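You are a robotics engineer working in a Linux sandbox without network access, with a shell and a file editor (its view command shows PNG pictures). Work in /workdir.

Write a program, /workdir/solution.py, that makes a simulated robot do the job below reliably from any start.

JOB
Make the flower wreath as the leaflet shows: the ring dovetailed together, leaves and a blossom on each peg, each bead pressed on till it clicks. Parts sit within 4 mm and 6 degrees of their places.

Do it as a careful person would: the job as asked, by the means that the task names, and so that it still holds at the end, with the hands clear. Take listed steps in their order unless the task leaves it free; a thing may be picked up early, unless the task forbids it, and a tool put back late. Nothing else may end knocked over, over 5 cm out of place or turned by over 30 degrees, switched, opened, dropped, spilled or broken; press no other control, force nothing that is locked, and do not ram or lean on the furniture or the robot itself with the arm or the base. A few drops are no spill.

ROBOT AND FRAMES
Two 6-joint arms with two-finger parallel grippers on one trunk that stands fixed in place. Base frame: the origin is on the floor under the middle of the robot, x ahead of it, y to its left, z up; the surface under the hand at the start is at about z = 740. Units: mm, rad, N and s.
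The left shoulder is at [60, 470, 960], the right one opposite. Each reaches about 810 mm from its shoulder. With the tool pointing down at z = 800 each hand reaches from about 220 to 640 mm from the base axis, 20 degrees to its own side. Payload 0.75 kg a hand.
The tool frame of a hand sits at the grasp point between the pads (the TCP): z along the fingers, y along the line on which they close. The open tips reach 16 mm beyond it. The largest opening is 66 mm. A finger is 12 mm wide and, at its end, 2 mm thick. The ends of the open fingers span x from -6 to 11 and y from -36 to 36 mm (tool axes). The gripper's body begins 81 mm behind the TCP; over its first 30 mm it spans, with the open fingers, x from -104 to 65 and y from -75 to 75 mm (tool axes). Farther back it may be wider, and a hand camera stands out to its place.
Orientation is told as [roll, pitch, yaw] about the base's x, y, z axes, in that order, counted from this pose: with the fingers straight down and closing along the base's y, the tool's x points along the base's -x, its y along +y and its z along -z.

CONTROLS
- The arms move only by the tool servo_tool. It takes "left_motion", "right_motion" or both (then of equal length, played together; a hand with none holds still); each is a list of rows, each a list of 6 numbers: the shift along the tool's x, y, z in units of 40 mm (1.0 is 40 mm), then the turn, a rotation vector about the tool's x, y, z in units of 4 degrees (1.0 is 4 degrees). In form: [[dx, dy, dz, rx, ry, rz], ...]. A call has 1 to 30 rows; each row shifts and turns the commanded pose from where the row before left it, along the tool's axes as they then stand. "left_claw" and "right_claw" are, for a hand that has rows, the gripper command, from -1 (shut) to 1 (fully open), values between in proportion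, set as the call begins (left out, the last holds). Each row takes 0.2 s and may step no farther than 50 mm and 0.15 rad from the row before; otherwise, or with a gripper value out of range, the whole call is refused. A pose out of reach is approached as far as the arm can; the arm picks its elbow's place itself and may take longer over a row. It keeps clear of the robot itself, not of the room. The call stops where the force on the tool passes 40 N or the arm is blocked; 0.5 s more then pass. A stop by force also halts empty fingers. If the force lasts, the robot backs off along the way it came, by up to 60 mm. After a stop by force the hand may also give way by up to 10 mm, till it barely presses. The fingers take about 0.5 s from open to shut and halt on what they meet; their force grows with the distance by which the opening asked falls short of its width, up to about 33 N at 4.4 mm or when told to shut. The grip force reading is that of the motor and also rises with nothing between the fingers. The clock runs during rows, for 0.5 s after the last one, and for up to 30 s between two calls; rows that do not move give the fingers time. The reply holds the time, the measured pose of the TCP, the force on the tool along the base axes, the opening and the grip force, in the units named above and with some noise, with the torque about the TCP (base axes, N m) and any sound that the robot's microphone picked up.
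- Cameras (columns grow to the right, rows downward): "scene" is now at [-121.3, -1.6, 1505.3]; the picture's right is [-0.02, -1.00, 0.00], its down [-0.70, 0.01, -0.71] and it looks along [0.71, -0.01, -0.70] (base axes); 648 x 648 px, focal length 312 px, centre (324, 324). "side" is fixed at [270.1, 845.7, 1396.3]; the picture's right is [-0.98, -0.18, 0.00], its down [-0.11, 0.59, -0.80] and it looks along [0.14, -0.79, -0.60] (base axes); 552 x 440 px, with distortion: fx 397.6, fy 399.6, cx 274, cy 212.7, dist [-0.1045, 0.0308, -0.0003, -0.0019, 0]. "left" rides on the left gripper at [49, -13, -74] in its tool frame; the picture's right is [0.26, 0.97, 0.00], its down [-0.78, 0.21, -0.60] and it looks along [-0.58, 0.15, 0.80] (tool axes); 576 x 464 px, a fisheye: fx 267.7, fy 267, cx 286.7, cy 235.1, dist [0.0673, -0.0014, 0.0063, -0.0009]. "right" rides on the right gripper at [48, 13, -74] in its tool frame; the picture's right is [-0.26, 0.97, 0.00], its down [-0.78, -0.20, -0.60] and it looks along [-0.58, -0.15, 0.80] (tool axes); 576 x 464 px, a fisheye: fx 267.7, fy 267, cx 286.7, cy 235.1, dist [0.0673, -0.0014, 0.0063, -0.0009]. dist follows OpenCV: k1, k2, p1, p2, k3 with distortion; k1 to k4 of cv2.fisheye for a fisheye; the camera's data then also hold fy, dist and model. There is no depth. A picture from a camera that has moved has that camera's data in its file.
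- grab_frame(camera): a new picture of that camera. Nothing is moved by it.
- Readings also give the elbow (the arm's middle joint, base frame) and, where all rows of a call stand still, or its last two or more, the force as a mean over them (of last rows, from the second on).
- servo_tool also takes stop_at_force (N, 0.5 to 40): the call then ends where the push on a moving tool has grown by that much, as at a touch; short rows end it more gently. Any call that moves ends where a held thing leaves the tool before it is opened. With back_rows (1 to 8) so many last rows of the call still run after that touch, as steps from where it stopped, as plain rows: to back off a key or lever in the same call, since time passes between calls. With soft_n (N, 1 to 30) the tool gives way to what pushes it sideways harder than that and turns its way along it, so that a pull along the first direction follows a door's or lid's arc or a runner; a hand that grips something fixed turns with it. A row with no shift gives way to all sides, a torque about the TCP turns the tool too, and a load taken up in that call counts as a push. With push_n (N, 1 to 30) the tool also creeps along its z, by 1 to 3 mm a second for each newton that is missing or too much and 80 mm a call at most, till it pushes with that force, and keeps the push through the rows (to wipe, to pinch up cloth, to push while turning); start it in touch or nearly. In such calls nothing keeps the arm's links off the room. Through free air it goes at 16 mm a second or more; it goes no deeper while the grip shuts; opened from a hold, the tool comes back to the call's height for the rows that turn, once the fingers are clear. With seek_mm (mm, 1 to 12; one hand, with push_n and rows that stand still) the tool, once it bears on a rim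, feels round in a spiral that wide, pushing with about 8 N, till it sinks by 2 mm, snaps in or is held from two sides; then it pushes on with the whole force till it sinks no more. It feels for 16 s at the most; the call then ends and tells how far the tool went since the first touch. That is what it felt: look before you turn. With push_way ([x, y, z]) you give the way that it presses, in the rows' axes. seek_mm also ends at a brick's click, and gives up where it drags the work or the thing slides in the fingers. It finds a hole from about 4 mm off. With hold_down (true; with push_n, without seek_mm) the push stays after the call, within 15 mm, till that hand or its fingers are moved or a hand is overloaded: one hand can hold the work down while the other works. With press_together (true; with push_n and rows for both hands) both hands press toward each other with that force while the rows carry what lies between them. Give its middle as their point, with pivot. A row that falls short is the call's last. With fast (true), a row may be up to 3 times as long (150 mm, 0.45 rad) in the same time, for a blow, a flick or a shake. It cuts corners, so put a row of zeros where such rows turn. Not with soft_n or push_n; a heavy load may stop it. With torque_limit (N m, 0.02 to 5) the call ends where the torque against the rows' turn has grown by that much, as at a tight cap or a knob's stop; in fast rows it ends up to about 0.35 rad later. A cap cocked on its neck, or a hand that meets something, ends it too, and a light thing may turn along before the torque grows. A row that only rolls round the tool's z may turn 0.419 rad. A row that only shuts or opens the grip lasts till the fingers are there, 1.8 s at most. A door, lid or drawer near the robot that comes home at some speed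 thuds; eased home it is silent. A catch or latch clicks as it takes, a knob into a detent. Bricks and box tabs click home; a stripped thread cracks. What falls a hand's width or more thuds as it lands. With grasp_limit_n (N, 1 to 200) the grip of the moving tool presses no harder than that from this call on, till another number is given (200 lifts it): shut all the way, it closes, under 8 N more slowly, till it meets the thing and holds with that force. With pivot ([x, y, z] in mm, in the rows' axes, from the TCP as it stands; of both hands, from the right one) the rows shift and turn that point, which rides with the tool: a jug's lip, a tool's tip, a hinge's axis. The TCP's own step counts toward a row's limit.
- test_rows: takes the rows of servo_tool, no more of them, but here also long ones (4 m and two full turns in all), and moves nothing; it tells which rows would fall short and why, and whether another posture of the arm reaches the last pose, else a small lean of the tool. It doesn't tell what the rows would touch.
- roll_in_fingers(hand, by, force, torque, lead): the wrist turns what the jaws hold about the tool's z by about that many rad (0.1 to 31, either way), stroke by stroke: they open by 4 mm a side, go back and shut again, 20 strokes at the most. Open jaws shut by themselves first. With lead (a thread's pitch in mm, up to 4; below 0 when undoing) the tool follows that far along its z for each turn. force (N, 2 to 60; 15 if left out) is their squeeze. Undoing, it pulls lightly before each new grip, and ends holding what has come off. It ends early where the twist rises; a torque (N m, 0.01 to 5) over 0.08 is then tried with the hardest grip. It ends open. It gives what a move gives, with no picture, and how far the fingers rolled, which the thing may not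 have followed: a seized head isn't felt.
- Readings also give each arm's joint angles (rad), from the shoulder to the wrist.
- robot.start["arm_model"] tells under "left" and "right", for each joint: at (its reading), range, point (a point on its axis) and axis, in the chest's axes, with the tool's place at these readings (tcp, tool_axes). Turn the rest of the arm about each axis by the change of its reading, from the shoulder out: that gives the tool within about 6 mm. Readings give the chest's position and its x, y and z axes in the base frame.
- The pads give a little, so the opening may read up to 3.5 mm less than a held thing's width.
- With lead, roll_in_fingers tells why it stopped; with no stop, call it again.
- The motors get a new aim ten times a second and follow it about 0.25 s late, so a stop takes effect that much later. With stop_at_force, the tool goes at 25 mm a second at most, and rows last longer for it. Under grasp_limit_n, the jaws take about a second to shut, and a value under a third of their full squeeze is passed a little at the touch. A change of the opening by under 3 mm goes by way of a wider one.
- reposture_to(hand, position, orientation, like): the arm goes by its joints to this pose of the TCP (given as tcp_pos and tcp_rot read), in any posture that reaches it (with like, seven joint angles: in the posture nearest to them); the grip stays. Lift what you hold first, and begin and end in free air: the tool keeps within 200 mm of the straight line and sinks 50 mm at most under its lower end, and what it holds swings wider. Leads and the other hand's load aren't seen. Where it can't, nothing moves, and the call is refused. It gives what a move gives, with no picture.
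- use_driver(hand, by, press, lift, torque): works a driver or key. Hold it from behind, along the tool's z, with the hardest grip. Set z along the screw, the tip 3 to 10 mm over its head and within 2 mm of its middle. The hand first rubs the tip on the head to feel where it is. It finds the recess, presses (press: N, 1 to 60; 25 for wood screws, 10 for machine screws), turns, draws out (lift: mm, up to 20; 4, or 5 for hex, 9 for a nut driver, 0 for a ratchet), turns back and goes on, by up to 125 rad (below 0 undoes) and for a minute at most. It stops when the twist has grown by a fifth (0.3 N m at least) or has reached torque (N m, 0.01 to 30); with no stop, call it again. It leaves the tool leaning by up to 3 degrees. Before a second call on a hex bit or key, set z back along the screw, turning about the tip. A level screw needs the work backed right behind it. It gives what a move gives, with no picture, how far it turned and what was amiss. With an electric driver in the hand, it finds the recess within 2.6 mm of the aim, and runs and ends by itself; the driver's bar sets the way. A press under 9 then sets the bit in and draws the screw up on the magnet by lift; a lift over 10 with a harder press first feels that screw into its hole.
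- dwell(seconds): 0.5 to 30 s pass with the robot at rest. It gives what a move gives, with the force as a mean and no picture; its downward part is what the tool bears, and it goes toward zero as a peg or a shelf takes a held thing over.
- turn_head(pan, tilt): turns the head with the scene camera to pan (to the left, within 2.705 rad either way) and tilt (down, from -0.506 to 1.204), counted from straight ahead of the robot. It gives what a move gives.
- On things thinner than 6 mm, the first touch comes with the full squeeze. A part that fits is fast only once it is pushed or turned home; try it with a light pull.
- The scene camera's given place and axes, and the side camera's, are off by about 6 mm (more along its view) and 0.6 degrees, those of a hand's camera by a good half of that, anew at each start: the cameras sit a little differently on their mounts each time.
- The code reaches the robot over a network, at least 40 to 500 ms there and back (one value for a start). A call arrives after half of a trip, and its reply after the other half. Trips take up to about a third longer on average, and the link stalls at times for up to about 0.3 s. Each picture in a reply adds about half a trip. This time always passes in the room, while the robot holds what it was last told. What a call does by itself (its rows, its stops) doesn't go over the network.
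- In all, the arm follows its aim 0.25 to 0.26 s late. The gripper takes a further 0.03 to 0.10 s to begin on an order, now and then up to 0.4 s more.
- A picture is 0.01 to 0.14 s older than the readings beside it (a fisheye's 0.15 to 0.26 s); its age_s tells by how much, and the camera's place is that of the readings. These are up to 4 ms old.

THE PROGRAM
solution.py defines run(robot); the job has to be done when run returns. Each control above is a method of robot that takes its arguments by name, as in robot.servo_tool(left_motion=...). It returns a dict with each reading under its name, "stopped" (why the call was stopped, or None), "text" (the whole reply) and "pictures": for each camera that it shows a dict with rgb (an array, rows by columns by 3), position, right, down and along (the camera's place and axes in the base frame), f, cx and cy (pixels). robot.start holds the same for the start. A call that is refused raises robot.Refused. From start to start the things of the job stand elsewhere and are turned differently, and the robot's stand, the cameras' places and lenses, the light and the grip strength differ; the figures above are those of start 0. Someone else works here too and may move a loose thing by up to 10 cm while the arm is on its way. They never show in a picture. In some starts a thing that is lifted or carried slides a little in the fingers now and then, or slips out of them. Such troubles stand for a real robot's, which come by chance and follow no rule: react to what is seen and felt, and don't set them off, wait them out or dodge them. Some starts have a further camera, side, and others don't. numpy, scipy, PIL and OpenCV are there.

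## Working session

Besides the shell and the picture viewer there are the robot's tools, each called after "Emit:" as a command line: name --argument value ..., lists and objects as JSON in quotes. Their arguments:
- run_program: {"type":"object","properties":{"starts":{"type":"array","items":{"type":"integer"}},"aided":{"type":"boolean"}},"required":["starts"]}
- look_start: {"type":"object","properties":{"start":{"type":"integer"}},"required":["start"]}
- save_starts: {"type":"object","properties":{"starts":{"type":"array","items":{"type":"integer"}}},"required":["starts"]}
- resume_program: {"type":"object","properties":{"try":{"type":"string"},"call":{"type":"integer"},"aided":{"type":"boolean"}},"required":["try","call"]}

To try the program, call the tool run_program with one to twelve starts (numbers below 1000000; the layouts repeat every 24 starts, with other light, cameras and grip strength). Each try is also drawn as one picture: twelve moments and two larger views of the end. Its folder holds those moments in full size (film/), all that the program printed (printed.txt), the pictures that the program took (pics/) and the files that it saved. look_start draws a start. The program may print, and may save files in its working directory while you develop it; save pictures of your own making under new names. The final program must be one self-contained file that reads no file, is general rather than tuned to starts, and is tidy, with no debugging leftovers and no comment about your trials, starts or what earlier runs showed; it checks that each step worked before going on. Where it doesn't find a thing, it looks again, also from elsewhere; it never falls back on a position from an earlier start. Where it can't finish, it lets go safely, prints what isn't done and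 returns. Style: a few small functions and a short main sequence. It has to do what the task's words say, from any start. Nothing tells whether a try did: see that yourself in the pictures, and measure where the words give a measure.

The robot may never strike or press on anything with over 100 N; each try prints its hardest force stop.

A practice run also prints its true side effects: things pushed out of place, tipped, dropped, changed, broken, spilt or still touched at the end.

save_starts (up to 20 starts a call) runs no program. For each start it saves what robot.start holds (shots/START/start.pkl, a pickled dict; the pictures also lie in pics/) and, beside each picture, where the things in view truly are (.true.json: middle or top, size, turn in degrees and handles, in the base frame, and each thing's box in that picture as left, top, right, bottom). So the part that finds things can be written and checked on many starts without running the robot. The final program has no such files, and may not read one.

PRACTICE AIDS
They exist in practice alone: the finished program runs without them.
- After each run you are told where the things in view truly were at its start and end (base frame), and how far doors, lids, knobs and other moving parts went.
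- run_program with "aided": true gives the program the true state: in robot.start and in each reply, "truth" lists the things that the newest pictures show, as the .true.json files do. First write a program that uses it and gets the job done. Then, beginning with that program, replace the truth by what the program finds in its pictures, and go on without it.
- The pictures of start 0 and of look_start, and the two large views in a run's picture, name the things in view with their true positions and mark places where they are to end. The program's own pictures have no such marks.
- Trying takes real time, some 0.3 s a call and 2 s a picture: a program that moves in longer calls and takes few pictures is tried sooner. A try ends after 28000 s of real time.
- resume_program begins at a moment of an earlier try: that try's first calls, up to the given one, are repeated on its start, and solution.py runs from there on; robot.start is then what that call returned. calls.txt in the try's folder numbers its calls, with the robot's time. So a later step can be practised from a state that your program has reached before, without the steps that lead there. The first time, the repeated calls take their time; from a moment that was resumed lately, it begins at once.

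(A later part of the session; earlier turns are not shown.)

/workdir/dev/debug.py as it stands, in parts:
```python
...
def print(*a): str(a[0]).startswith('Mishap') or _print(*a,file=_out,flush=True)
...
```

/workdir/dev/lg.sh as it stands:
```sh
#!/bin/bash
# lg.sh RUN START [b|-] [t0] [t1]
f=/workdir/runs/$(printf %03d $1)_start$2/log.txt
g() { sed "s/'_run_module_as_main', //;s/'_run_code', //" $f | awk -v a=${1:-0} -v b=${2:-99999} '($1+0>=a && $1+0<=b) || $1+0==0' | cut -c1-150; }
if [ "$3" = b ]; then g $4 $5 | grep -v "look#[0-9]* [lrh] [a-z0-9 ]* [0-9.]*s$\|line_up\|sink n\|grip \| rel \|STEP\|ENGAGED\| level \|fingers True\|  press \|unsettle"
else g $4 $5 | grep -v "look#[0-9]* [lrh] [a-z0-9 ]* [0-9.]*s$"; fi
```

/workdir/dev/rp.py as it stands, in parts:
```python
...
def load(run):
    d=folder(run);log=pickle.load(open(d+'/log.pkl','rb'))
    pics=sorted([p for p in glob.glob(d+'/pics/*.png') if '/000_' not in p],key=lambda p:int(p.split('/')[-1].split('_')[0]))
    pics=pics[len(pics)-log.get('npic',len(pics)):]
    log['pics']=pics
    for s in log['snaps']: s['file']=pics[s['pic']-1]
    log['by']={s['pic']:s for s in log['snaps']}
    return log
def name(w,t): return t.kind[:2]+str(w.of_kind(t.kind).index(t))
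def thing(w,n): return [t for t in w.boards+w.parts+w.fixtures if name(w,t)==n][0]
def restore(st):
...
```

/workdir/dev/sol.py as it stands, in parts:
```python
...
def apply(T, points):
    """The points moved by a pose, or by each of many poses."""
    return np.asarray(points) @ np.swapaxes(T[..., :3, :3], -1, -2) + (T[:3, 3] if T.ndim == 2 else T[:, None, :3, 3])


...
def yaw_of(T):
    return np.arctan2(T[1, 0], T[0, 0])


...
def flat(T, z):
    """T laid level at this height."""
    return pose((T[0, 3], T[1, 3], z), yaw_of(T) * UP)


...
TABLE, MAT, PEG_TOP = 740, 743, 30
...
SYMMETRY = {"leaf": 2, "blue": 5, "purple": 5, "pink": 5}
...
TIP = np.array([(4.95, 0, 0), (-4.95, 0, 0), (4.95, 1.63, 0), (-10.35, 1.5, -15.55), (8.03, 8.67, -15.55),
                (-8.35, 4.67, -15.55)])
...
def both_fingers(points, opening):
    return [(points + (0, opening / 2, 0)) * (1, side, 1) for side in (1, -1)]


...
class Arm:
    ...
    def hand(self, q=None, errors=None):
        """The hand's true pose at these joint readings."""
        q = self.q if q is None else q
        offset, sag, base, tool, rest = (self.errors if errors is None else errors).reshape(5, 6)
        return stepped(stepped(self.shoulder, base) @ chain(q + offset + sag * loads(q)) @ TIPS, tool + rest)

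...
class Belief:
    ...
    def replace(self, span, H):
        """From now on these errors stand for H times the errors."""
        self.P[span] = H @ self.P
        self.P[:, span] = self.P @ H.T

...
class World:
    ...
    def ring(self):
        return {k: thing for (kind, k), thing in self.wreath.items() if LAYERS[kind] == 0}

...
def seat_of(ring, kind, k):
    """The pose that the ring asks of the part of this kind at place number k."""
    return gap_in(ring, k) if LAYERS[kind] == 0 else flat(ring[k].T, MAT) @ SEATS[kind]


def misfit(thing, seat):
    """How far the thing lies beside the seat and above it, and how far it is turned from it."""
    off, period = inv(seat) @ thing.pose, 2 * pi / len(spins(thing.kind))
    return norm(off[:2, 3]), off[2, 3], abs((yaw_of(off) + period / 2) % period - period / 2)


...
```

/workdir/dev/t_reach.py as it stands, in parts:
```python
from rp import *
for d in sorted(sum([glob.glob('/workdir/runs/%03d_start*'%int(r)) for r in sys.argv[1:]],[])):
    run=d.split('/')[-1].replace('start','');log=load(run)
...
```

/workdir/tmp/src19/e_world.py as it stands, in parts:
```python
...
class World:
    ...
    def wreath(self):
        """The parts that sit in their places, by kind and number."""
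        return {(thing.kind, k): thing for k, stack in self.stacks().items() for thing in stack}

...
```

View /workdir/tmp/m.png

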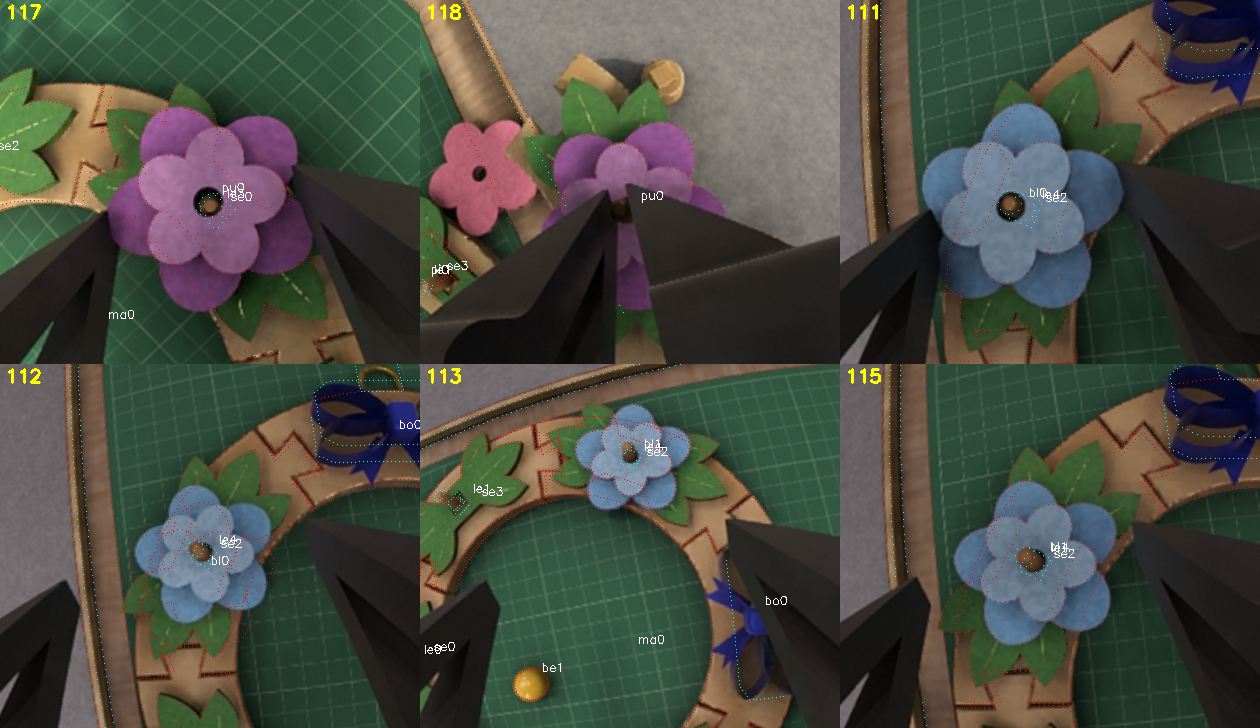

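```bash
cd /workdir && dev/lg.sh 24 23 - 950 1200 | grep -v "fingers\|unsettle\|level"; grep "PUT le4" runs/024_start23/log.txt | head -1
```

```text
 955  line_up n 2 off 0.84 2.4 [0. 0.]
 957  sink n 1 off 0.89 0.1
 958  grip 0.0 -> 48.3
 970  line_up n 1 off 0.36 0.1 [0. 0.]
 972  sink n 1 off 0.69 -0.3
 972    rel [0.0 -0.8 10.9|-0.1 -0.2 -0.0] j3 0.93
 972  ENGAGED
 975  line_up n 1 off 0.39 0.1 [0. 0.]
 976  sink n 1 off 0.31 -0.4
 978  grip 60.0 -> 59.8
 981 PUT pu1 (449.1 7.6 757.0 y90.7 t0.0) 2[-0.2 0.0 0.1|-0.1 0.1 -0.0]
1002 STRIKE le4 (531.6 -38.3 753.3 y115.0 t0.0)
1002 STEP leaf 1
1002 STRAIGHTEN le4
1002 PICK call 504 le4 left cost 5.3 w44 (531.6 -38.3 753.3 y115.0 t0.0) lean 30 at [25.   0.   1.2] to (531.6 -38.3 753.3 y115.0 t0.0)
1032  line_up n 2 off 0.62 2.0 [0. 0.]
1034  sink n 1 off 1.29 0.1
1035  grip 0.0 -> 43.0
1037  sink n 1 off 0.64 -0.6
1039  grip 54.5 -> 54.7
1043 PUT le4 (533.0 -38.2 753.2 y124.5 t0.0) 1[-0.3 -0.0 0.5|0.3 0.1 4.6]
1043 STRAIGHTEN le4
1043 PICK call 523 le4 left cost 6.7 w44 (533.0 -38.2 753.2 y124.5 t0.0) lean 30 at [25.   0.   1.2] to (533.0 -38.2 753.2 y124.5 t0.0)
1054  line_up n 2 off 0.70 2.3 [0. 0.]
1056  sink n 1 off 1.39 -2.3
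1058  grip 0.0 -> 43.2
1060  sink n 1 off 0.46 -0.5
1062  grip 54.5 -> 54.5
1065 PUT le4 (536.1 -38.9 753.2 y120.7 t0.0) 1[-0.1 0.1 0.6|0.3 0.1 6.1]
1065 STRAIGHTEN le4
1065 PICK call 537 le4 left cost 5.6 w44 (536.1 -38.9 753.2 y120.7 t0.0) lean 30 at [25.   0.   1.2] to (536.1 -38.9 753.2 y120.7 t0.0)
1075  line_up n 1 off 0.45 0.9 [0. 0.]
1077  sink n 1 off 1.03 -0.8
1079  grip 0.0 -> 42.9
1081  sink n 1 off 0.71 0.3
1082  grip 54.5 -> 55.1
1086 PUT le4 (537.4 -39.5 753.1 y115.8 t0.0) 1[0.3 -0.3 0.5|0.3 0.1 1.3]
1086 STEP blue 1
1086 STRAIGHTEN bl0
1086 PICK call 550 bl0 right cost 4.3 w50 (537.6 -39.9 757.1 y-39.1 t0.2) lean 30 at [-2.5  7.6  2.9] to (537.6 -39.9 757.1 y-39.1 t0.2)
1115  line_up n 1 off 1.45 2.4 [0. 0.]
1116  sink n 1 off 0.23 -0.9
1118  grip 0.0 -> 35.7
1120  sink n 1 off 0.81 -0.6
1122  grip 60.0 -> 59.6
1126 PUT bl0 (536.8 -43.3 757.1 y-45.9 t0.0) 1[0.1 -0.7 0.5|-0.3 0.0 2.4]
1130 STRIKE le4 (537.2 -43.5 753.2 y106.0 t0.2)
1130 STEP leaf 1
1130 STRAIGHTEN le4
1130 PICK call 570 le4 left cost 6.1 w44 (537.2 -43.5 753.2 y106.0 t0.2) lean 37 at [24.6  0.   1.5] to (537.2 -43.5 753.2 y106.0 t0.2)
1158  line_up n 1 off 1.14 -0.2 [0. 0.]
1160  sink n 1 off 0.38 0.5
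1161  grip 0.0 -> 43.1
1164  sink n 1 off 0.26 -0.2
1165  grip 54.5 -> 53.9
1169 PUT le4 (537.8 -43.9 753.1 y114.8 t0.0) 1[0.1 -0.2 0.5|0.2 0.2 1.1]
1169 STEP blue 1
1169 STRAIGHTEN bl0
1169 PICK call 588 bl0 right cost 3.6 w50 (537.7 -44.2 757.1 y-38.4 t0.2) lean 30 at [-2.5  7.6  3. ] to (537.7 -44.2 757.1 y-38.4 t0.2)
1200  line_up n 2 off 0.48 1.1 [0. 0.]
: too many troubles

 669 PUT le4 (531.4 -33.0 753.2 y119.5 t0.0) 1[0.2 0.0 0.4|0.0 0.0 -0.3]
```

```bash
cd /workdir && cat > dev/twist.py <<'EOF'
"""twist.py RUN: jumps in the twist of seated felt, with the step in which they came"""
from rp import *
for d in sorted(sum([glob.glob('/workdir/runs/%03d_start*'%int(r)) for r in sys.argv[1:]],[])):
    run=d.split('/')[-1].replace('start','');log=load(run);last={};step={};out=[]
    for l in open(d+'/log.txt'):
        a=l.split()
        if len(a)>2 and a[1]=='STEP': cur=a[2][:2]+a[3]
        if len(a)>2 and a[1]=='PICK': cur=cur[:3]+'/'+a[a.index('lean')+1]
        if len(a)>2 and a[1].startswith('look#'): step[int(a[1][5:])]=locals().get('cur')
    for s in log['snaps']:
        w=restore(s['post'])
        for (kind,k),t in w.wreath.items():
            if kind in SYMMETRY and name(w,t) in s['seen'] and k in w.ring():
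                p=2*pi/SYMMETRY[kind];y=np.degrees((yaw_of(inv(seat_of(w.ring(),kind,k))@t.T)+p/2)%p-p/2)
                if abs(y-last.get((kind,k),0))>2.2: out.append('%s%d %.1f>%.1f #%d %s;'%(kind[:2],k,last.get((kind,k),np.nan),y,s['pic'],step[s['pic']]))
                last[kind,k]=y
    print(run,*out)
EOF
python3 dev/twist.py 21 24; grep -h "PUT \(bl\|pu\|pi\).*\[" runs/024_start*/log.txt | awk '{print $NF}' | tr -d ']' | sort -g | tr '\n' ' '
```

```text
021_12
021_13
021_14 le1 -1.7>1.9 #160 bl1/37;
021_15
021_16
021_17
021_18
021_19
021_20 bl1 nan>3.3 #113 pu2/-11; le1 4.7>-1.8 #135 bl5/21; bl1 3.2>-3.0 #135 bl5/21;
021_21
021_22
021_23
024_0
024_13 le5 0.1>3.1 #127 pu4/37;
024_15
024_16 bl1 nan>-2.6 #132 pu2/-22;
024_18
024_2
024_22
024_23 le1 -0.2>-4.5 #104 bl1/37; bl1 nan>-4.4 #107 pu2/30; le1 -4.7>1.1 #122 bl1/30; le1 0.9>-7.6 #124 bl1/30; bl1 -4.4>2.4 #125 bl1/30; le1 -7.5>0.9 #129 bl1/30;
024_5
024_6
024_7
024_9
-4.3 -2.6 -0.9 -0.7 -0.4 -0.4 -0.3 -0.3 -0.3 -0.3 -0.2 -0.2 -0.2 -0.2 -0.1 -0.1 -0.1 -0.1 -0.1 -0.1 -0.1 -0.0 -0.0 -0.0 -0.0 -0.0 -0.0 -0.0 0.0 0.0 0.0 0.0 0.0 0.1 0.1 0.1 0.1 0.1 0.1 0.1 0.1 0.2 0.2 0.2 0.2 0.2 0.2 0.3 0.3 0.3 0.4 0.4 0.5 0.6 0.6 0.9 1.6 2.4 
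```

```bash
cd /workdir && cat > dev/release.py <<'EOF'
"""release.py RUN: finger tips against the leaf when a blossom is let go"""
from rp import *
rows=[]
for d in sorted(sum([glob.glob('/workdir/runs/%03d_start*'%int(r)) for r in sys.argv[1:]],[])):
    run=d.split('/')[-1].replace('start','');log=load(run)
    for l in open(d+'/log.txt'):
        a=l.split()
        if len(a)<3 or not a[1].startswith('look#'): continue
        n=int(a[1][5:]);s=log['by'][n]
        if not s['wanted'] or s['wanted'][0][:2] not in('bl','pu','pi') or n-1 not in log['by']: continue
        w=restore(log['by'][n-1]['post']);arm=w.arms[s['cam']=='right'];w1=restore(s['post'])
        if not arm.held or w1.arms[s['cam']=='right'].held: continue
        ms=[m for m in log['moves'] if m['t']<float(a[0])];i=max(j for j,m in enumerate(ms) if 'sink' in m['by'])
        if 'settle' not in ms[i]['by']: continue
        k=min(w.ring(),key=lambda k:norm(w.ring()[k].at-arm.held.at));S=inv(flat(w.ring()[k].T,MAT))
        Hs=[S@arm.hand(q) for q in (ms[i]['q'],ms[i+1]['q0'],ms[i+1]['q'])]
        tips=apply(Hs[0],np.vstack(both_fingers(TIP,arm.opening)))[:,2].min()-14
        t1=thing(w1,s['wanted'][0]);tw=np.degrees(misfit(t1,seat_of(w1.ring(),t1.kind,k))[2]) if s['wanted'][0] in s['seen'] else 99
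        lw=np.degrees(misfit(w1.wreath['leaf',k],seat_of(w1.ring(),'leaf',k))[2]) if ('leaf',k) in w1.wreath else -1
        R=flat(Hs[0],0)[:3,:3].T
        rows.append((np.degrees(np.arcsin(Hs[0][2,0])),'%s #%d'%(run,n),'tips %.1f z %.1f'%(tips,(Hs[0]@arm.held.T)[2,3]-14),'open',np.round(R@(Hs[1]-Hs[0])[:3,3],1),'up',np.round(R@(Hs[2]-Hs[0])[:3,3],1),'twist %.1f leaf %.1f'%(tw,lw),tw>1.5 or lw>2))
for r in sorted(rows,key=lambda r:r[0]):
    if r[-1] or r[0]>34: print('%.0f'%r[0],*r[1:-1])
EOF
python3 dev/release.py 24
```

```text
21 024_16 #129 tips 1.3 z 4.0 open [-0.6  0.1 -1.6] up [-1.8 -0.4 27. ] twist 2.6 leaf 1.3
36 024_0 #137 tips -0.4 z 3.5 open [1.1 2.3 0.6] up [ 1.5  3.4 27.6] twist 0.7 leaf 1.3
36 024_15 #104 tips 1.4 z 5.4 open [-0.2 -1.1 -2.7] up [-1.1 -2.2 25.4] twist 0.0 leaf 0.0
37 024_6 #97 tips 1.3 z 2.1 open [ 0.2 -0.6 -1.8] up [-0.6 -2.1 27.8] twist 0.3 leaf 0.0
37 024_23 #104 tips 0.6 z 3.3 open [-0.7  0.7 -1.7] up [-1.2  1.1 25.5] twist 4.3 leaf 4.5
37 024_6 #107 tips 2.5 z 3.5 open [ 0.5 -1.1  0. ] up [-0.2 -0.8 30. ] twist 0.1 leaf 0.3
37 024_7 #104 tips 0.0 z 4.6 open [ 0.2 -1.3  0.1] up [-0.4 -1.3 28. ] twist 0.1 leaf 0.2
37 024_0 #112 tips 2.1 z 7.0 open [ 0.4 -0.  -0.3] up [-1.7 -1.3 25.3] twist 99.0 leaf 0.2
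37 024_9 #132 tips -2.5 z 0.2 open [-0.3  0.8 -0.2] up [-1.9 -0.1 26. ] twist 0.4 leaf 0.0
37 024_6 #119 tips 1.3 z 6.1 open [-0.1 -0.1 -0.5] up [-1.2  1.5 27.5] twist 0.3 leaf 0.6
37 024_22 #97 tips 2.3 z 7.5 open [-0.1 -0.  -1.2] up [-0.8  1.8 24.8] twist 0.0 leaf 0.5
37 024_13 #126 tips 0.7 z 1.0 open [-0.5 -0.8 -0.5] up [-1.4 -0.1 24. ] twist 99.0 leaf 0.3
38 024_16 #153 tips -0.8 z -0.2 open [ 0.5 -0.3  0.3] up [-0.9 -1.  22.9] twist 0.9 leaf 0.7
38 024_5 #101 tips 2.5 z 2.2 open [-0.2 -1.1 -1.9] up [-1.  -0.9 28.4] twist 0.4 leaf 0.6
```

```bash
cd /workdir && dev/lg.sh 24 7 - 1121 1240 | grep -v "fingers\|level\|line_up\|ather"; echo;  dev/lg.sh 24 16 - 765 960 | grep -v "fingers\|level\|line_up\|ather\|TEXT\|STOP"
```

```text
1121 SEEK bl1 (539.2 -401.1 804.9 y53.6 t0.1)
1121 GATHER {'blue'}
1126 NEW bl1(563.3 -486.2 755.3 y11.5 t11.8)
1126 PICK call 587 bl1 right cost 0.8 w50 (563.3 -486.2 755.3 y11.5 t11.8) lean -1 at [ 5.5  4.  -0.8] to (446.2 -177.5 757.0 y126.2 t0.0)
1140  sink n 1 off 0.80 0.2
1142  grip 0.0 -> 38.8
1148  look#133 r bl0 le0 le2 le3 le4 ma0 pu0 pu1 se0 se2 se3 se4 tr1 MISS bl1 0.7s
1148 TROUBLE the blue does not show where it was ['handle', 'thread', 'hover', 'expect', 'miss']
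1160   unsettle bl1 10
1170  sink n 1 off 0.92 0.8
1172  grip 60.0 -> 59.4
1175 PUT bl1 (569.3 -202.4 743.1 y-41.6 t0.0)
1175 PICK call 612 bl1 right cost 0.4 w50 (569.3 -202.4 743.1 y-41.6 t0.0) lean 11 at [-2.1  6.4  1.3] to (445.3 -176.1 757.0 y-162.1 t0.0)
1197  sink n 3 off 0.60 -1.3
1199  grip 0.0 -> 0.2
1201  grip 59.0 -> 58.6
1201 TROUBLE the grasp of the blue failed ['build', 'advance', 'handle', 'grasp']
1206 PICK call 628 bl1 right cost -0.5 w50 (570.1 -201.6 743.1 y-41.5 t0.0) lean 11 at [-2.1  6.4  1.3] to (446.6 -176.8 757.0 y-161.5 t0.0)
1208   unsettle bl1 10
1208 TROUBLE the blue lies otherwise than planned ['build', 'advance', 'handle', 'grasp', 'confirm']
1213 PICK call 633 bl1 right cost -1.6 w50 (558.4 -225.5 743.1 y-0.7 t5.9) lean 5 at [-1.6  5.   1.4] to (446.6 -176.8 757.0 y-161.5 t0.0)
1232  sink n 2 off 1.29 -1.7
1234  grip 0.0 -> 39.2

 768  sink n 1 off 0.43 -0.4
 768    rel [0.3 -0.5 15.2|-0.1 -0.1 -0.2] j3 1.21
 768  ENGAGED
 772  sink n 1 off 0.62 0.0
 774  grip 54.5 -> 54.1
 776 PUT le2 (557.3 -40.9 753.2 y59.6 t0.0) 5[-0.5 0.2 0.7|0.1 0.1 0.4]
 776 STEP blue 1
 776 PICK call 501 bl1 right cost 8.8 w50 (406.1 -329.6 760.1 y42.9 t0.0) lean -42 at [-3.6 -0.7  0.4] to (477.7 102.1 757.0 y160.9 t0.0)
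 788  sink n 1 off 0.99 0.5
 789  grip 0.0 -> 38.5
 796 TROUBLE the blue is held so that its place is out of reach ['build', 'advance', 'handle', 'thread', 'hover']
 810  sink n 3 off 1.79 3.2
 812  grip 60.0 -> 60.5
 814 PUT bl1 (592.5 -180.2 750.0 y131.8 t0.0)
 814 PICK call 528 bl0 right cost 5.1 w50 (560.2 -409.2 760.1 y22.9 t0.0) lean 11 at [ 1.5 -2.1 -0.8] to (458.0 -4.0 743.0 y0.0 t0.0)
 833  sink n 2 off 0.78 -1.0
 835  grip 0.0 -> 50.2
 862  sink n 3 off 0.95 2.4
 864  grip 60.0 -> 60.0
 866 PUT bl0 (459.2 -2.7 743.2 y0.1 t0.0)
 866 PICK call 553 bl0 left cost 2.3 w50 (459.2 -2.7 743.2 y0.1 t0.0) lean 21 at [-1.4  4.3  2. ] to (478.1 102.7 757.0 y89.1 t0.0)
 895  sink n 3 off 0.61 -1.1
 896  grip 0.0 -> 0.0
 898  grip 59.0 -> 57.7
 898 TROUBLE the grasp of the blue failed ['build', 'advance', 'handle', 'grasp']
 902 PICK call 572 bl0 left cost 2.0 w50 (459.2 -2.1 743.3 y0.2 t0.0) lean 21 at [-1.4  4.3  2. ] to (478.1 103.4 757.0 y89.1 t0.0)
 904   unsettle bl0 10
 904 TROUBLE the blue lies otherwise than planned ['build', 'advance', 'handle', 'grasp', 'confirm']
 908 PICK call 577 bl0 left cost 1.1 w50 (447.7 -18.7 743.5 y48.0 t0.3) lean 30 at [3.2 2.4 2.5] to (478.0 103.8 757.0 y161.1 t0.0)
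 920  sink n 3 off 0.94 -0.8
 921  grip 0.0 -> 36.9
 933 TROUBLE the left arm stopped: stopped in row 15 (left hand): the held thing left the tool; the commanded pose is now t ['thread', 'hover', 'trave
 936 SEEK bl0 (461.1 71.2 816.7 y-125.8 t39.2)
 936 GATHER {'blue'}
 939 NEW bl1(476.4 55.9 747.8 y17.4 t11.2)
 939 PICK call 595 bl1 left cost 2.1 w50 (476.4 55.9 747.8 y17.4 t11.2) lean 10 at [-2.3 -7.1 -0.4] to (478.0 103.8 757.0 y89.2 t0.0)
 953  sink n 1 off 2.88 -0.1
 954  grip 0.0 -> 38.9
: too many troubles
```

```bash
cd /workdir && wc -l src/*.py && cat src/d_arms.py
```

```text
   109 src/a_geometry.py
   161 src/b_parts.py
   269 src/c_vision.py
   254 src/d_arms.py
   464 src/e_world.py
   256 src/f_plan.py
   328 src/g_skills.py
   193 src/h_main.py
  2034 total
# --------------------------------------------------------------------------------- arms

UPPER_ARM, FOREARM, WRIST = np.array([59.55, 0, 300]), 300, 199.75
STRAIGHT = np.arctan2(UPPER_ARM[0], UPPER_ARM[2])
DOWN = np.diag([-1.0, 1, -1, 1])
TIPS = pose((4.3, 0, 15.55))
LOWEST, HIGHEST = np.array([(-1.5, -0.8, 0.42, -2.9, 0.35, -2.9), (1.5, 1.19, 2.7, 2.9, 2.1, 2.9)])
SPARE = np.array([0.3, 0.03, 0.12, 0.13, 0.08, 0.13])
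STIFFNESS = np.array([43, 265, 227, 78, 37, 10]) * 1e3  # N mm per rad
HOUSING_ENDS, BODY_FRONT = np.array([(-112, -28, -115), (-112, 28, -115), (75, 0, -90)]), 200


class Trouble(Exception):
    """A step did not work out."""


def chain(q):
    """The tool's pose, seen from the shoulder, at these joint angles."""
    return (about("z", q[0]) @ about("y", q[1]) @ pose(UPPER_ARM, (0, q[2], 0)) @ about("z", q[3])
            @ pose(FOREARM * UP, (0, q[4], 0)) @ pose(WRIST * UP, q[5] * UP))


def unchain(T):
    """The joint angles for one pose of the tool or for many."""
    x, y, z = (T[..., :3, 3] - WRIST * T[..., :3, 2]).T
    upper = norm(UPPER_ARM)
    bend = np.arccos(np.clip((x * x + y * y + z * z - upper ** 2 - FOREARM ** 2) / (2 * upper * FOREARM), -1, 1))
    swing = np.arctan2(y, x)
    lean = np.arctan2(np.hypot(x, y), z) - np.arctan2(FOREARM * np.sin(bend), upper + FOREARM * np.cos(bend))
    along = at_height(polar(np.sin(lean + bend), swing), 0) + np.multiply.outer(np.cos(lean + bend), UP)
    across = at_height(polar(1, swing + pi / 2), 0)
    R = np.stack([np.cross(across, along), across, along], -2) @ T[..., :3, :3]
    return np.stack([swing, lean - STRAIGHT, bend + STRAIGHT, np.arctan2(R[..., 1, 2], R[..., 0, 2]),
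                     tilt_of(R), np.arctan2(R[..., 2, 1], -R[..., 2, 0])], -1)


def loads(q):
    """The part of its greatest load that each joint bears."""
    _, shoulder, elbow, roll, wrist, _ = q.T
    out, up = np.sin(shoulder + elbow), np.cos(shoulder + elbow)
    return np.stack([0 * out, np.sin(shoulder + STRAIGHT), out, out * np.sin(roll) * np.sin(wrist),
                     out * np.cos(roll) * np.cos(wrist) + up * np.sin(wrist), 0 * out], -1)


def friction(q):
    """By how much the command leads each joint when that turns backward, and when forward."""
    middle = np.array([0, -16 - 16 * loads(q)[1], -4, -0.5, 0, 0])
    play = np.array([2.9, 16 + 5 * loads(q)[1], 6, 2.3, 3.7, 3.4])
    return np.array([middle - play, middle + play]) / 1000


def both_fingers(points, opening):
    return [(points + (0, opening / 2, 0)) * (1, side, 1) for side in (1, -1)]


class Head:
    """The scene camera and the errors of its given pose."""

    def __init__(self, robot, belief):
        self.robot, self.errors, self.cast, self.read = robot, np.zeros(6), np.zeros(2), None
        belief.add(self, spread(6, 10, 0.7, 0.7))

    def correct(self, change):
        self.errors += change

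    def eye(self):
        return stepped(self.read, self.errors)

    def slopes(self):
        return np.eye(6)

    def view(self):
        picture = self.robot.grab_frame(camera="scene")["pictures"]["scene"]
        self.read = camera_pose(picture)
        return View(picture, self.eye(), self.cast)


class Arm:
    """An arm with its camera. The hand's frame lies between the finger tips.

    The errors are six each of: joint offsets, sag, base pose, hand pose, and a rest that
    changes with the posture.
    """
    REST = spread(0.9, 0.9, 0.25, 0.25)
    DOUBT = np.diag(np.r_[[0.06 ** 2] * 6, [0.02 ** 2] * 6, np.diag(spread(5, 5, 0.5, 0.5)),
                          np.diag(spread(1.5, 1.5, 0.4, 0.4)), np.diag(REST)])

    def __init__(self, robot, belief, side):
        self.robot, self.belief, self.side, self.sign = robot, belief, side, 1 if side == "left" else -1
        self.shoulder = pose((60, 470 * self.sign, 960))
        self.errors, self.cast, self.parked = np.zeros(30), np.zeros(2), False
        self.held, self.grasp_width = None, 0
        belief.add(self, self.DOUBT)
        tool, picture = self.tool_in(robot.start), robot.start["pictures"][side]
        self.mount = self.given_mount = inv(tool @ TIPS) @ camera_pose(picture)
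        self.q = self.command = unchain(inv(self.shoulder) @ tool)
        self.trim, self.opening, self.mounts = np.zeros((2, 6)), robot.start[side + "_gripper_width"], []
        self.find_fingers(View(picture, self.eye(), self.cast))

    def call(self, control, **arguments):
        """Calls a control of the robot, and listens for a held bead snapping on or popping off."""
        try:
            reply = getattr(self.robot, control)(**arguments)
        except self.robot.Refused as refusal:
            raise Trouble(f"the {self.side} arm refuses: {refusal}") from None
        for sound in re.findall("snap|click|pop", reply["text"].partition("heard:")[2]):
            if self.held and self.held.kind == "bead":
                self.held.clicked = sound != "pop"
        return reply

    def correct(self, change):
        self.errors += change

    def hand(self, q=None, errors=None):
        """The hand's true pose at these joint readings."""
        q = self.q if q is None else q
        offset, sag, base, tool, rest = (self.errors if errors is None else errors).reshape(5, 6)
        return stepped(stepped(self.shoulder, base) @ chain(q + offset + sag * loads(q)) @ TIPS, tool + rest)

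    def joints_for(self, hands):
        offset, sag, base, tool, rest = self.errors.reshape(5, 6)
        q = unchain(inv(stepped(self.shoulder, base)) @ hands @ inv(stepped(TIPS, tool + rest))) - offset
        return q - sag * loads(q - sag * loads(q))

    def strain(self, hands):
        """How awkward these poses are for the arm; infinite where it does not reach."""
        q = self.joints_for(hands)
        q[:, 2] += min(0, self.errors[2] + self.errors[8] + 0.05)
        room = np.minimum(q - LOWEST, HIGHEST - q)
        nearness = np.exp(-room.clip(0) / (0.1, 0.05, 0.3, 0.15, 0.15, 0.15))
        front = pose((350, 0, MAT)) @ DOWN
        as_read = self.shoulder @ chain(self.joints_for(front)) @ TIPS @ inv(front)
        clear = apply(as_read @ hands, HOUSING_ENDS)[..., 0].min(1) > BODY_FRONT
        return np.where(clear & (room.min(1) > 0), nearness @ (1, 2, 5, 1, 2, 1), np.inf)

    def reaches(self, hand):
        q = self.joints_for(hand)
        return (q > LOWEST - SPARE).all() and (q < HIGHEST + SPARE).all()

    def eye(self):
        return self.hand() @ self.mount

    def slopes(self):
        """The camera's step for a unit of each error."""
        hand = self.hand()
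        steps = [step_to(hand, self.hand(errors=self.errors + change)) for change in 1e-3 * np.eye(30)]
        return adjoint(inv(self.mount)) @ np.transpose(steps) * 1e3

    def learn_hand(self, step, covariance):
        """The hand truly lies about this step from where it is thought to be."""
        weight = inv(covariance)
        self.belief.learn(self.belief.rows((self, adjoint(self.mount) @ self.slopes())), weight, weight @ step)

    def tool_in(self, reply):
        roll, pitch, yaw = reply[self.side + "_tcp_rot"]
        return pose(reply[self.side + "_tcp_pos"], yaw * UP) @ about("y", pitch) @ about("x", roll) @ DOWN

    def note(self, tool):
        """Takes in a new reading of the tool's pose."""
        q = unchain(inv(self.shoulder) @ tool)
        kept = np.exp(-norm(q - self.q) / 0.8)
        self.errors[24:] *= kept
        self.belief.fade(self.span[24:], kept, self.REST)
        self.q = q

    def view(self):
        return View(self.call("grab_frame", camera=self.side)["pictures"][self.side], self.eye(), self.cast)

    def hide_hand(self, view):
        view.blind[int(0.86 * len(view.blind)):] = 1
        for points in both_fingers(FINGER, self.opening) + both_fingers(KNUCKLE, self.opening):
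            between = np.vstack([np.linspace(a, b, 6) for a, b in itertools.combinations(points, 2)])
            hull = cv2.convexHull(np.int32(view.pixels(between, self.hand())))
            cv2.fillPoly(view.blind, [hull], 1)
            cv2.polylines(view.blind, [hull], True, 1, 5)

    def find_fingers(self, view):
        """Measures how the camera sits on the hand, from both finger tips. Two pictures have to agree."""
        tips, hand = [Lump(points, "black") for points in both_fingers(TIP, self.opening)], view.T @ inv(self.given_mount)
        prior = adjoint(self.mount) @ spread(3, 6, 0.35, 0.35) @ adjoint(self.mount).T
        guesses = [hand @ pose((x, y, 0)) for x in range(-12, 13, 3) for y in range(-12, 13, 3)]
        for _ in range(2):
            fit = best_fit(view, tips, hand, prior, (), guesses)
            if not fit.hits:
                return False
            guesses = [pose(far * unit(apply(fit.T, tip.points[0]) - view.T[:3, 3])) @ fit.T
                       for tip in tips for far in range(-18, 19, 3)]
        if any(Fit(view, [tip], fit.T, prior / 1e4).share < 0.4 for tip in tips):
            return False
        mount = inv(fit.T) @ view.T
        agreed = any(norm(step_to(mount, other)[:3]) < 0.7 for other in self.mounts)
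        self.mounts.append(mount)
        self.mount = mount if agreed else self.mount
        return agreed

    def reposture(self, q):
        """Goes by the joints through free air. The commanded pose is known afresh after that."""
        tool = self.shoulder @ chain(q)
        R = tool @ DOWN
        angles = [np.arctan2(R[2, 1], R[2, 2]), -np.arcsin(R[2, 0]), yaw_of(R)]
        like = np.insert(q * (-self.sign, 1, 1, -self.sign, 1, -self.sign), 2, 0)
        self.call("reposture_to", hand=self.side, position=tool[:3, 3].tolist(),
                  orientation=np.array(angles).tolist(), like=like.tolist())
        self.command = q
        self.send([q])

    def send(self, commands, opening=None):
        """Plays these commanded joint angles, one a row."""
        claw = {} if opening is None else {self.side + "_claw": float(np.clip(opening / 33 - 1, -1, 1))}
        self.parked = False
        for first in range(0, len(commands), 30):
            poses = [chain(q) for q in [self.command, *commands[first:first + 30]]]
            rows = [step_to(a, b) / np.repeat([40, radians(4)], 3) for a, b in zip(poses, poses[1:])]
            reply = self.call("servo_tool", **{self.side + "_motion": np.array(rows).tolist()}, **claw)
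            self.command, self.opening = commands[:first + 30][-1], reply[self.side + "_gripper_width"]
            self.note(self.tool_in(reply))
            if reply["stopped"] or "out of reach" in reply["text"]:
                self.command = self.q
                raise Trouble(f"the {self.side} arm stopped: {reply['stopped'] or 'out of reach'}")

    def follow(self, path, opening=None, rest=2, free=True):
        """Goes through these joint readings, with the command ahead of each joint by its friction.

        What a move through free air falls short by goes into the friction's trim.
        """
        rows, reached = [self.command], self.q
        for q in np.clip(path, LOWEST - SPARE, HIGHEST + SPARE):
            backward, forward = friction(q) + self.trim
            way = np.tanh((q - reached) / 0.0007)
            command = q + (forward + backward + way * (forward - backward)) / 2
            step = step_to(chain(rows[-1]), chain(command))
            count = 1 + int(max(norm(step[:3]) / 45, norm(step[3:]) / 0.135))
            rows.extend(np.linspace(rows[-1], command, count + 1)[1:])
            reached = np.clip(reached, command - forward, command - backward)
        self.send(rows[1:] + rows[-1:] * rest, opening)
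        if free:
            self.trim += (0.15 + np.outer((-0.05, 0.05), way)) * (abs(way) > 0.9) * np.clip(q - self.q, -0.006, 0.006)
            self.trim -= 0.02 * (self.trim - self.trim.mean(0))

    def glide(self, hand, pace=15, **options):
        """Moves the hand in a straight line, by pace mm a row."""
        start = self.hand()
        step = step_to(start, hand)
        shares = np.linspace(0, 1, 2 + int(max(norm(step[:3]), 200 * norm(step[3:])) / pace))[1:]
        self.follow([self.joints_for(stepped(start, step * share)) for share in shares], **options)

    def lead_per_newton(self):
        """How far each joint's command must lead for the hand to press straight down with 1 N."""
        levers = [self.hand(self.q + change)[2, 3] - self.hand()[2, 3] for change in 1e-3 * np.eye(6)]
        return -1e3 * np.array(levers) / STIFFNESS

    def grip(self, opening):
        """Moves the fingers alone."""
        self.send([self.command] * 3, opening)
```

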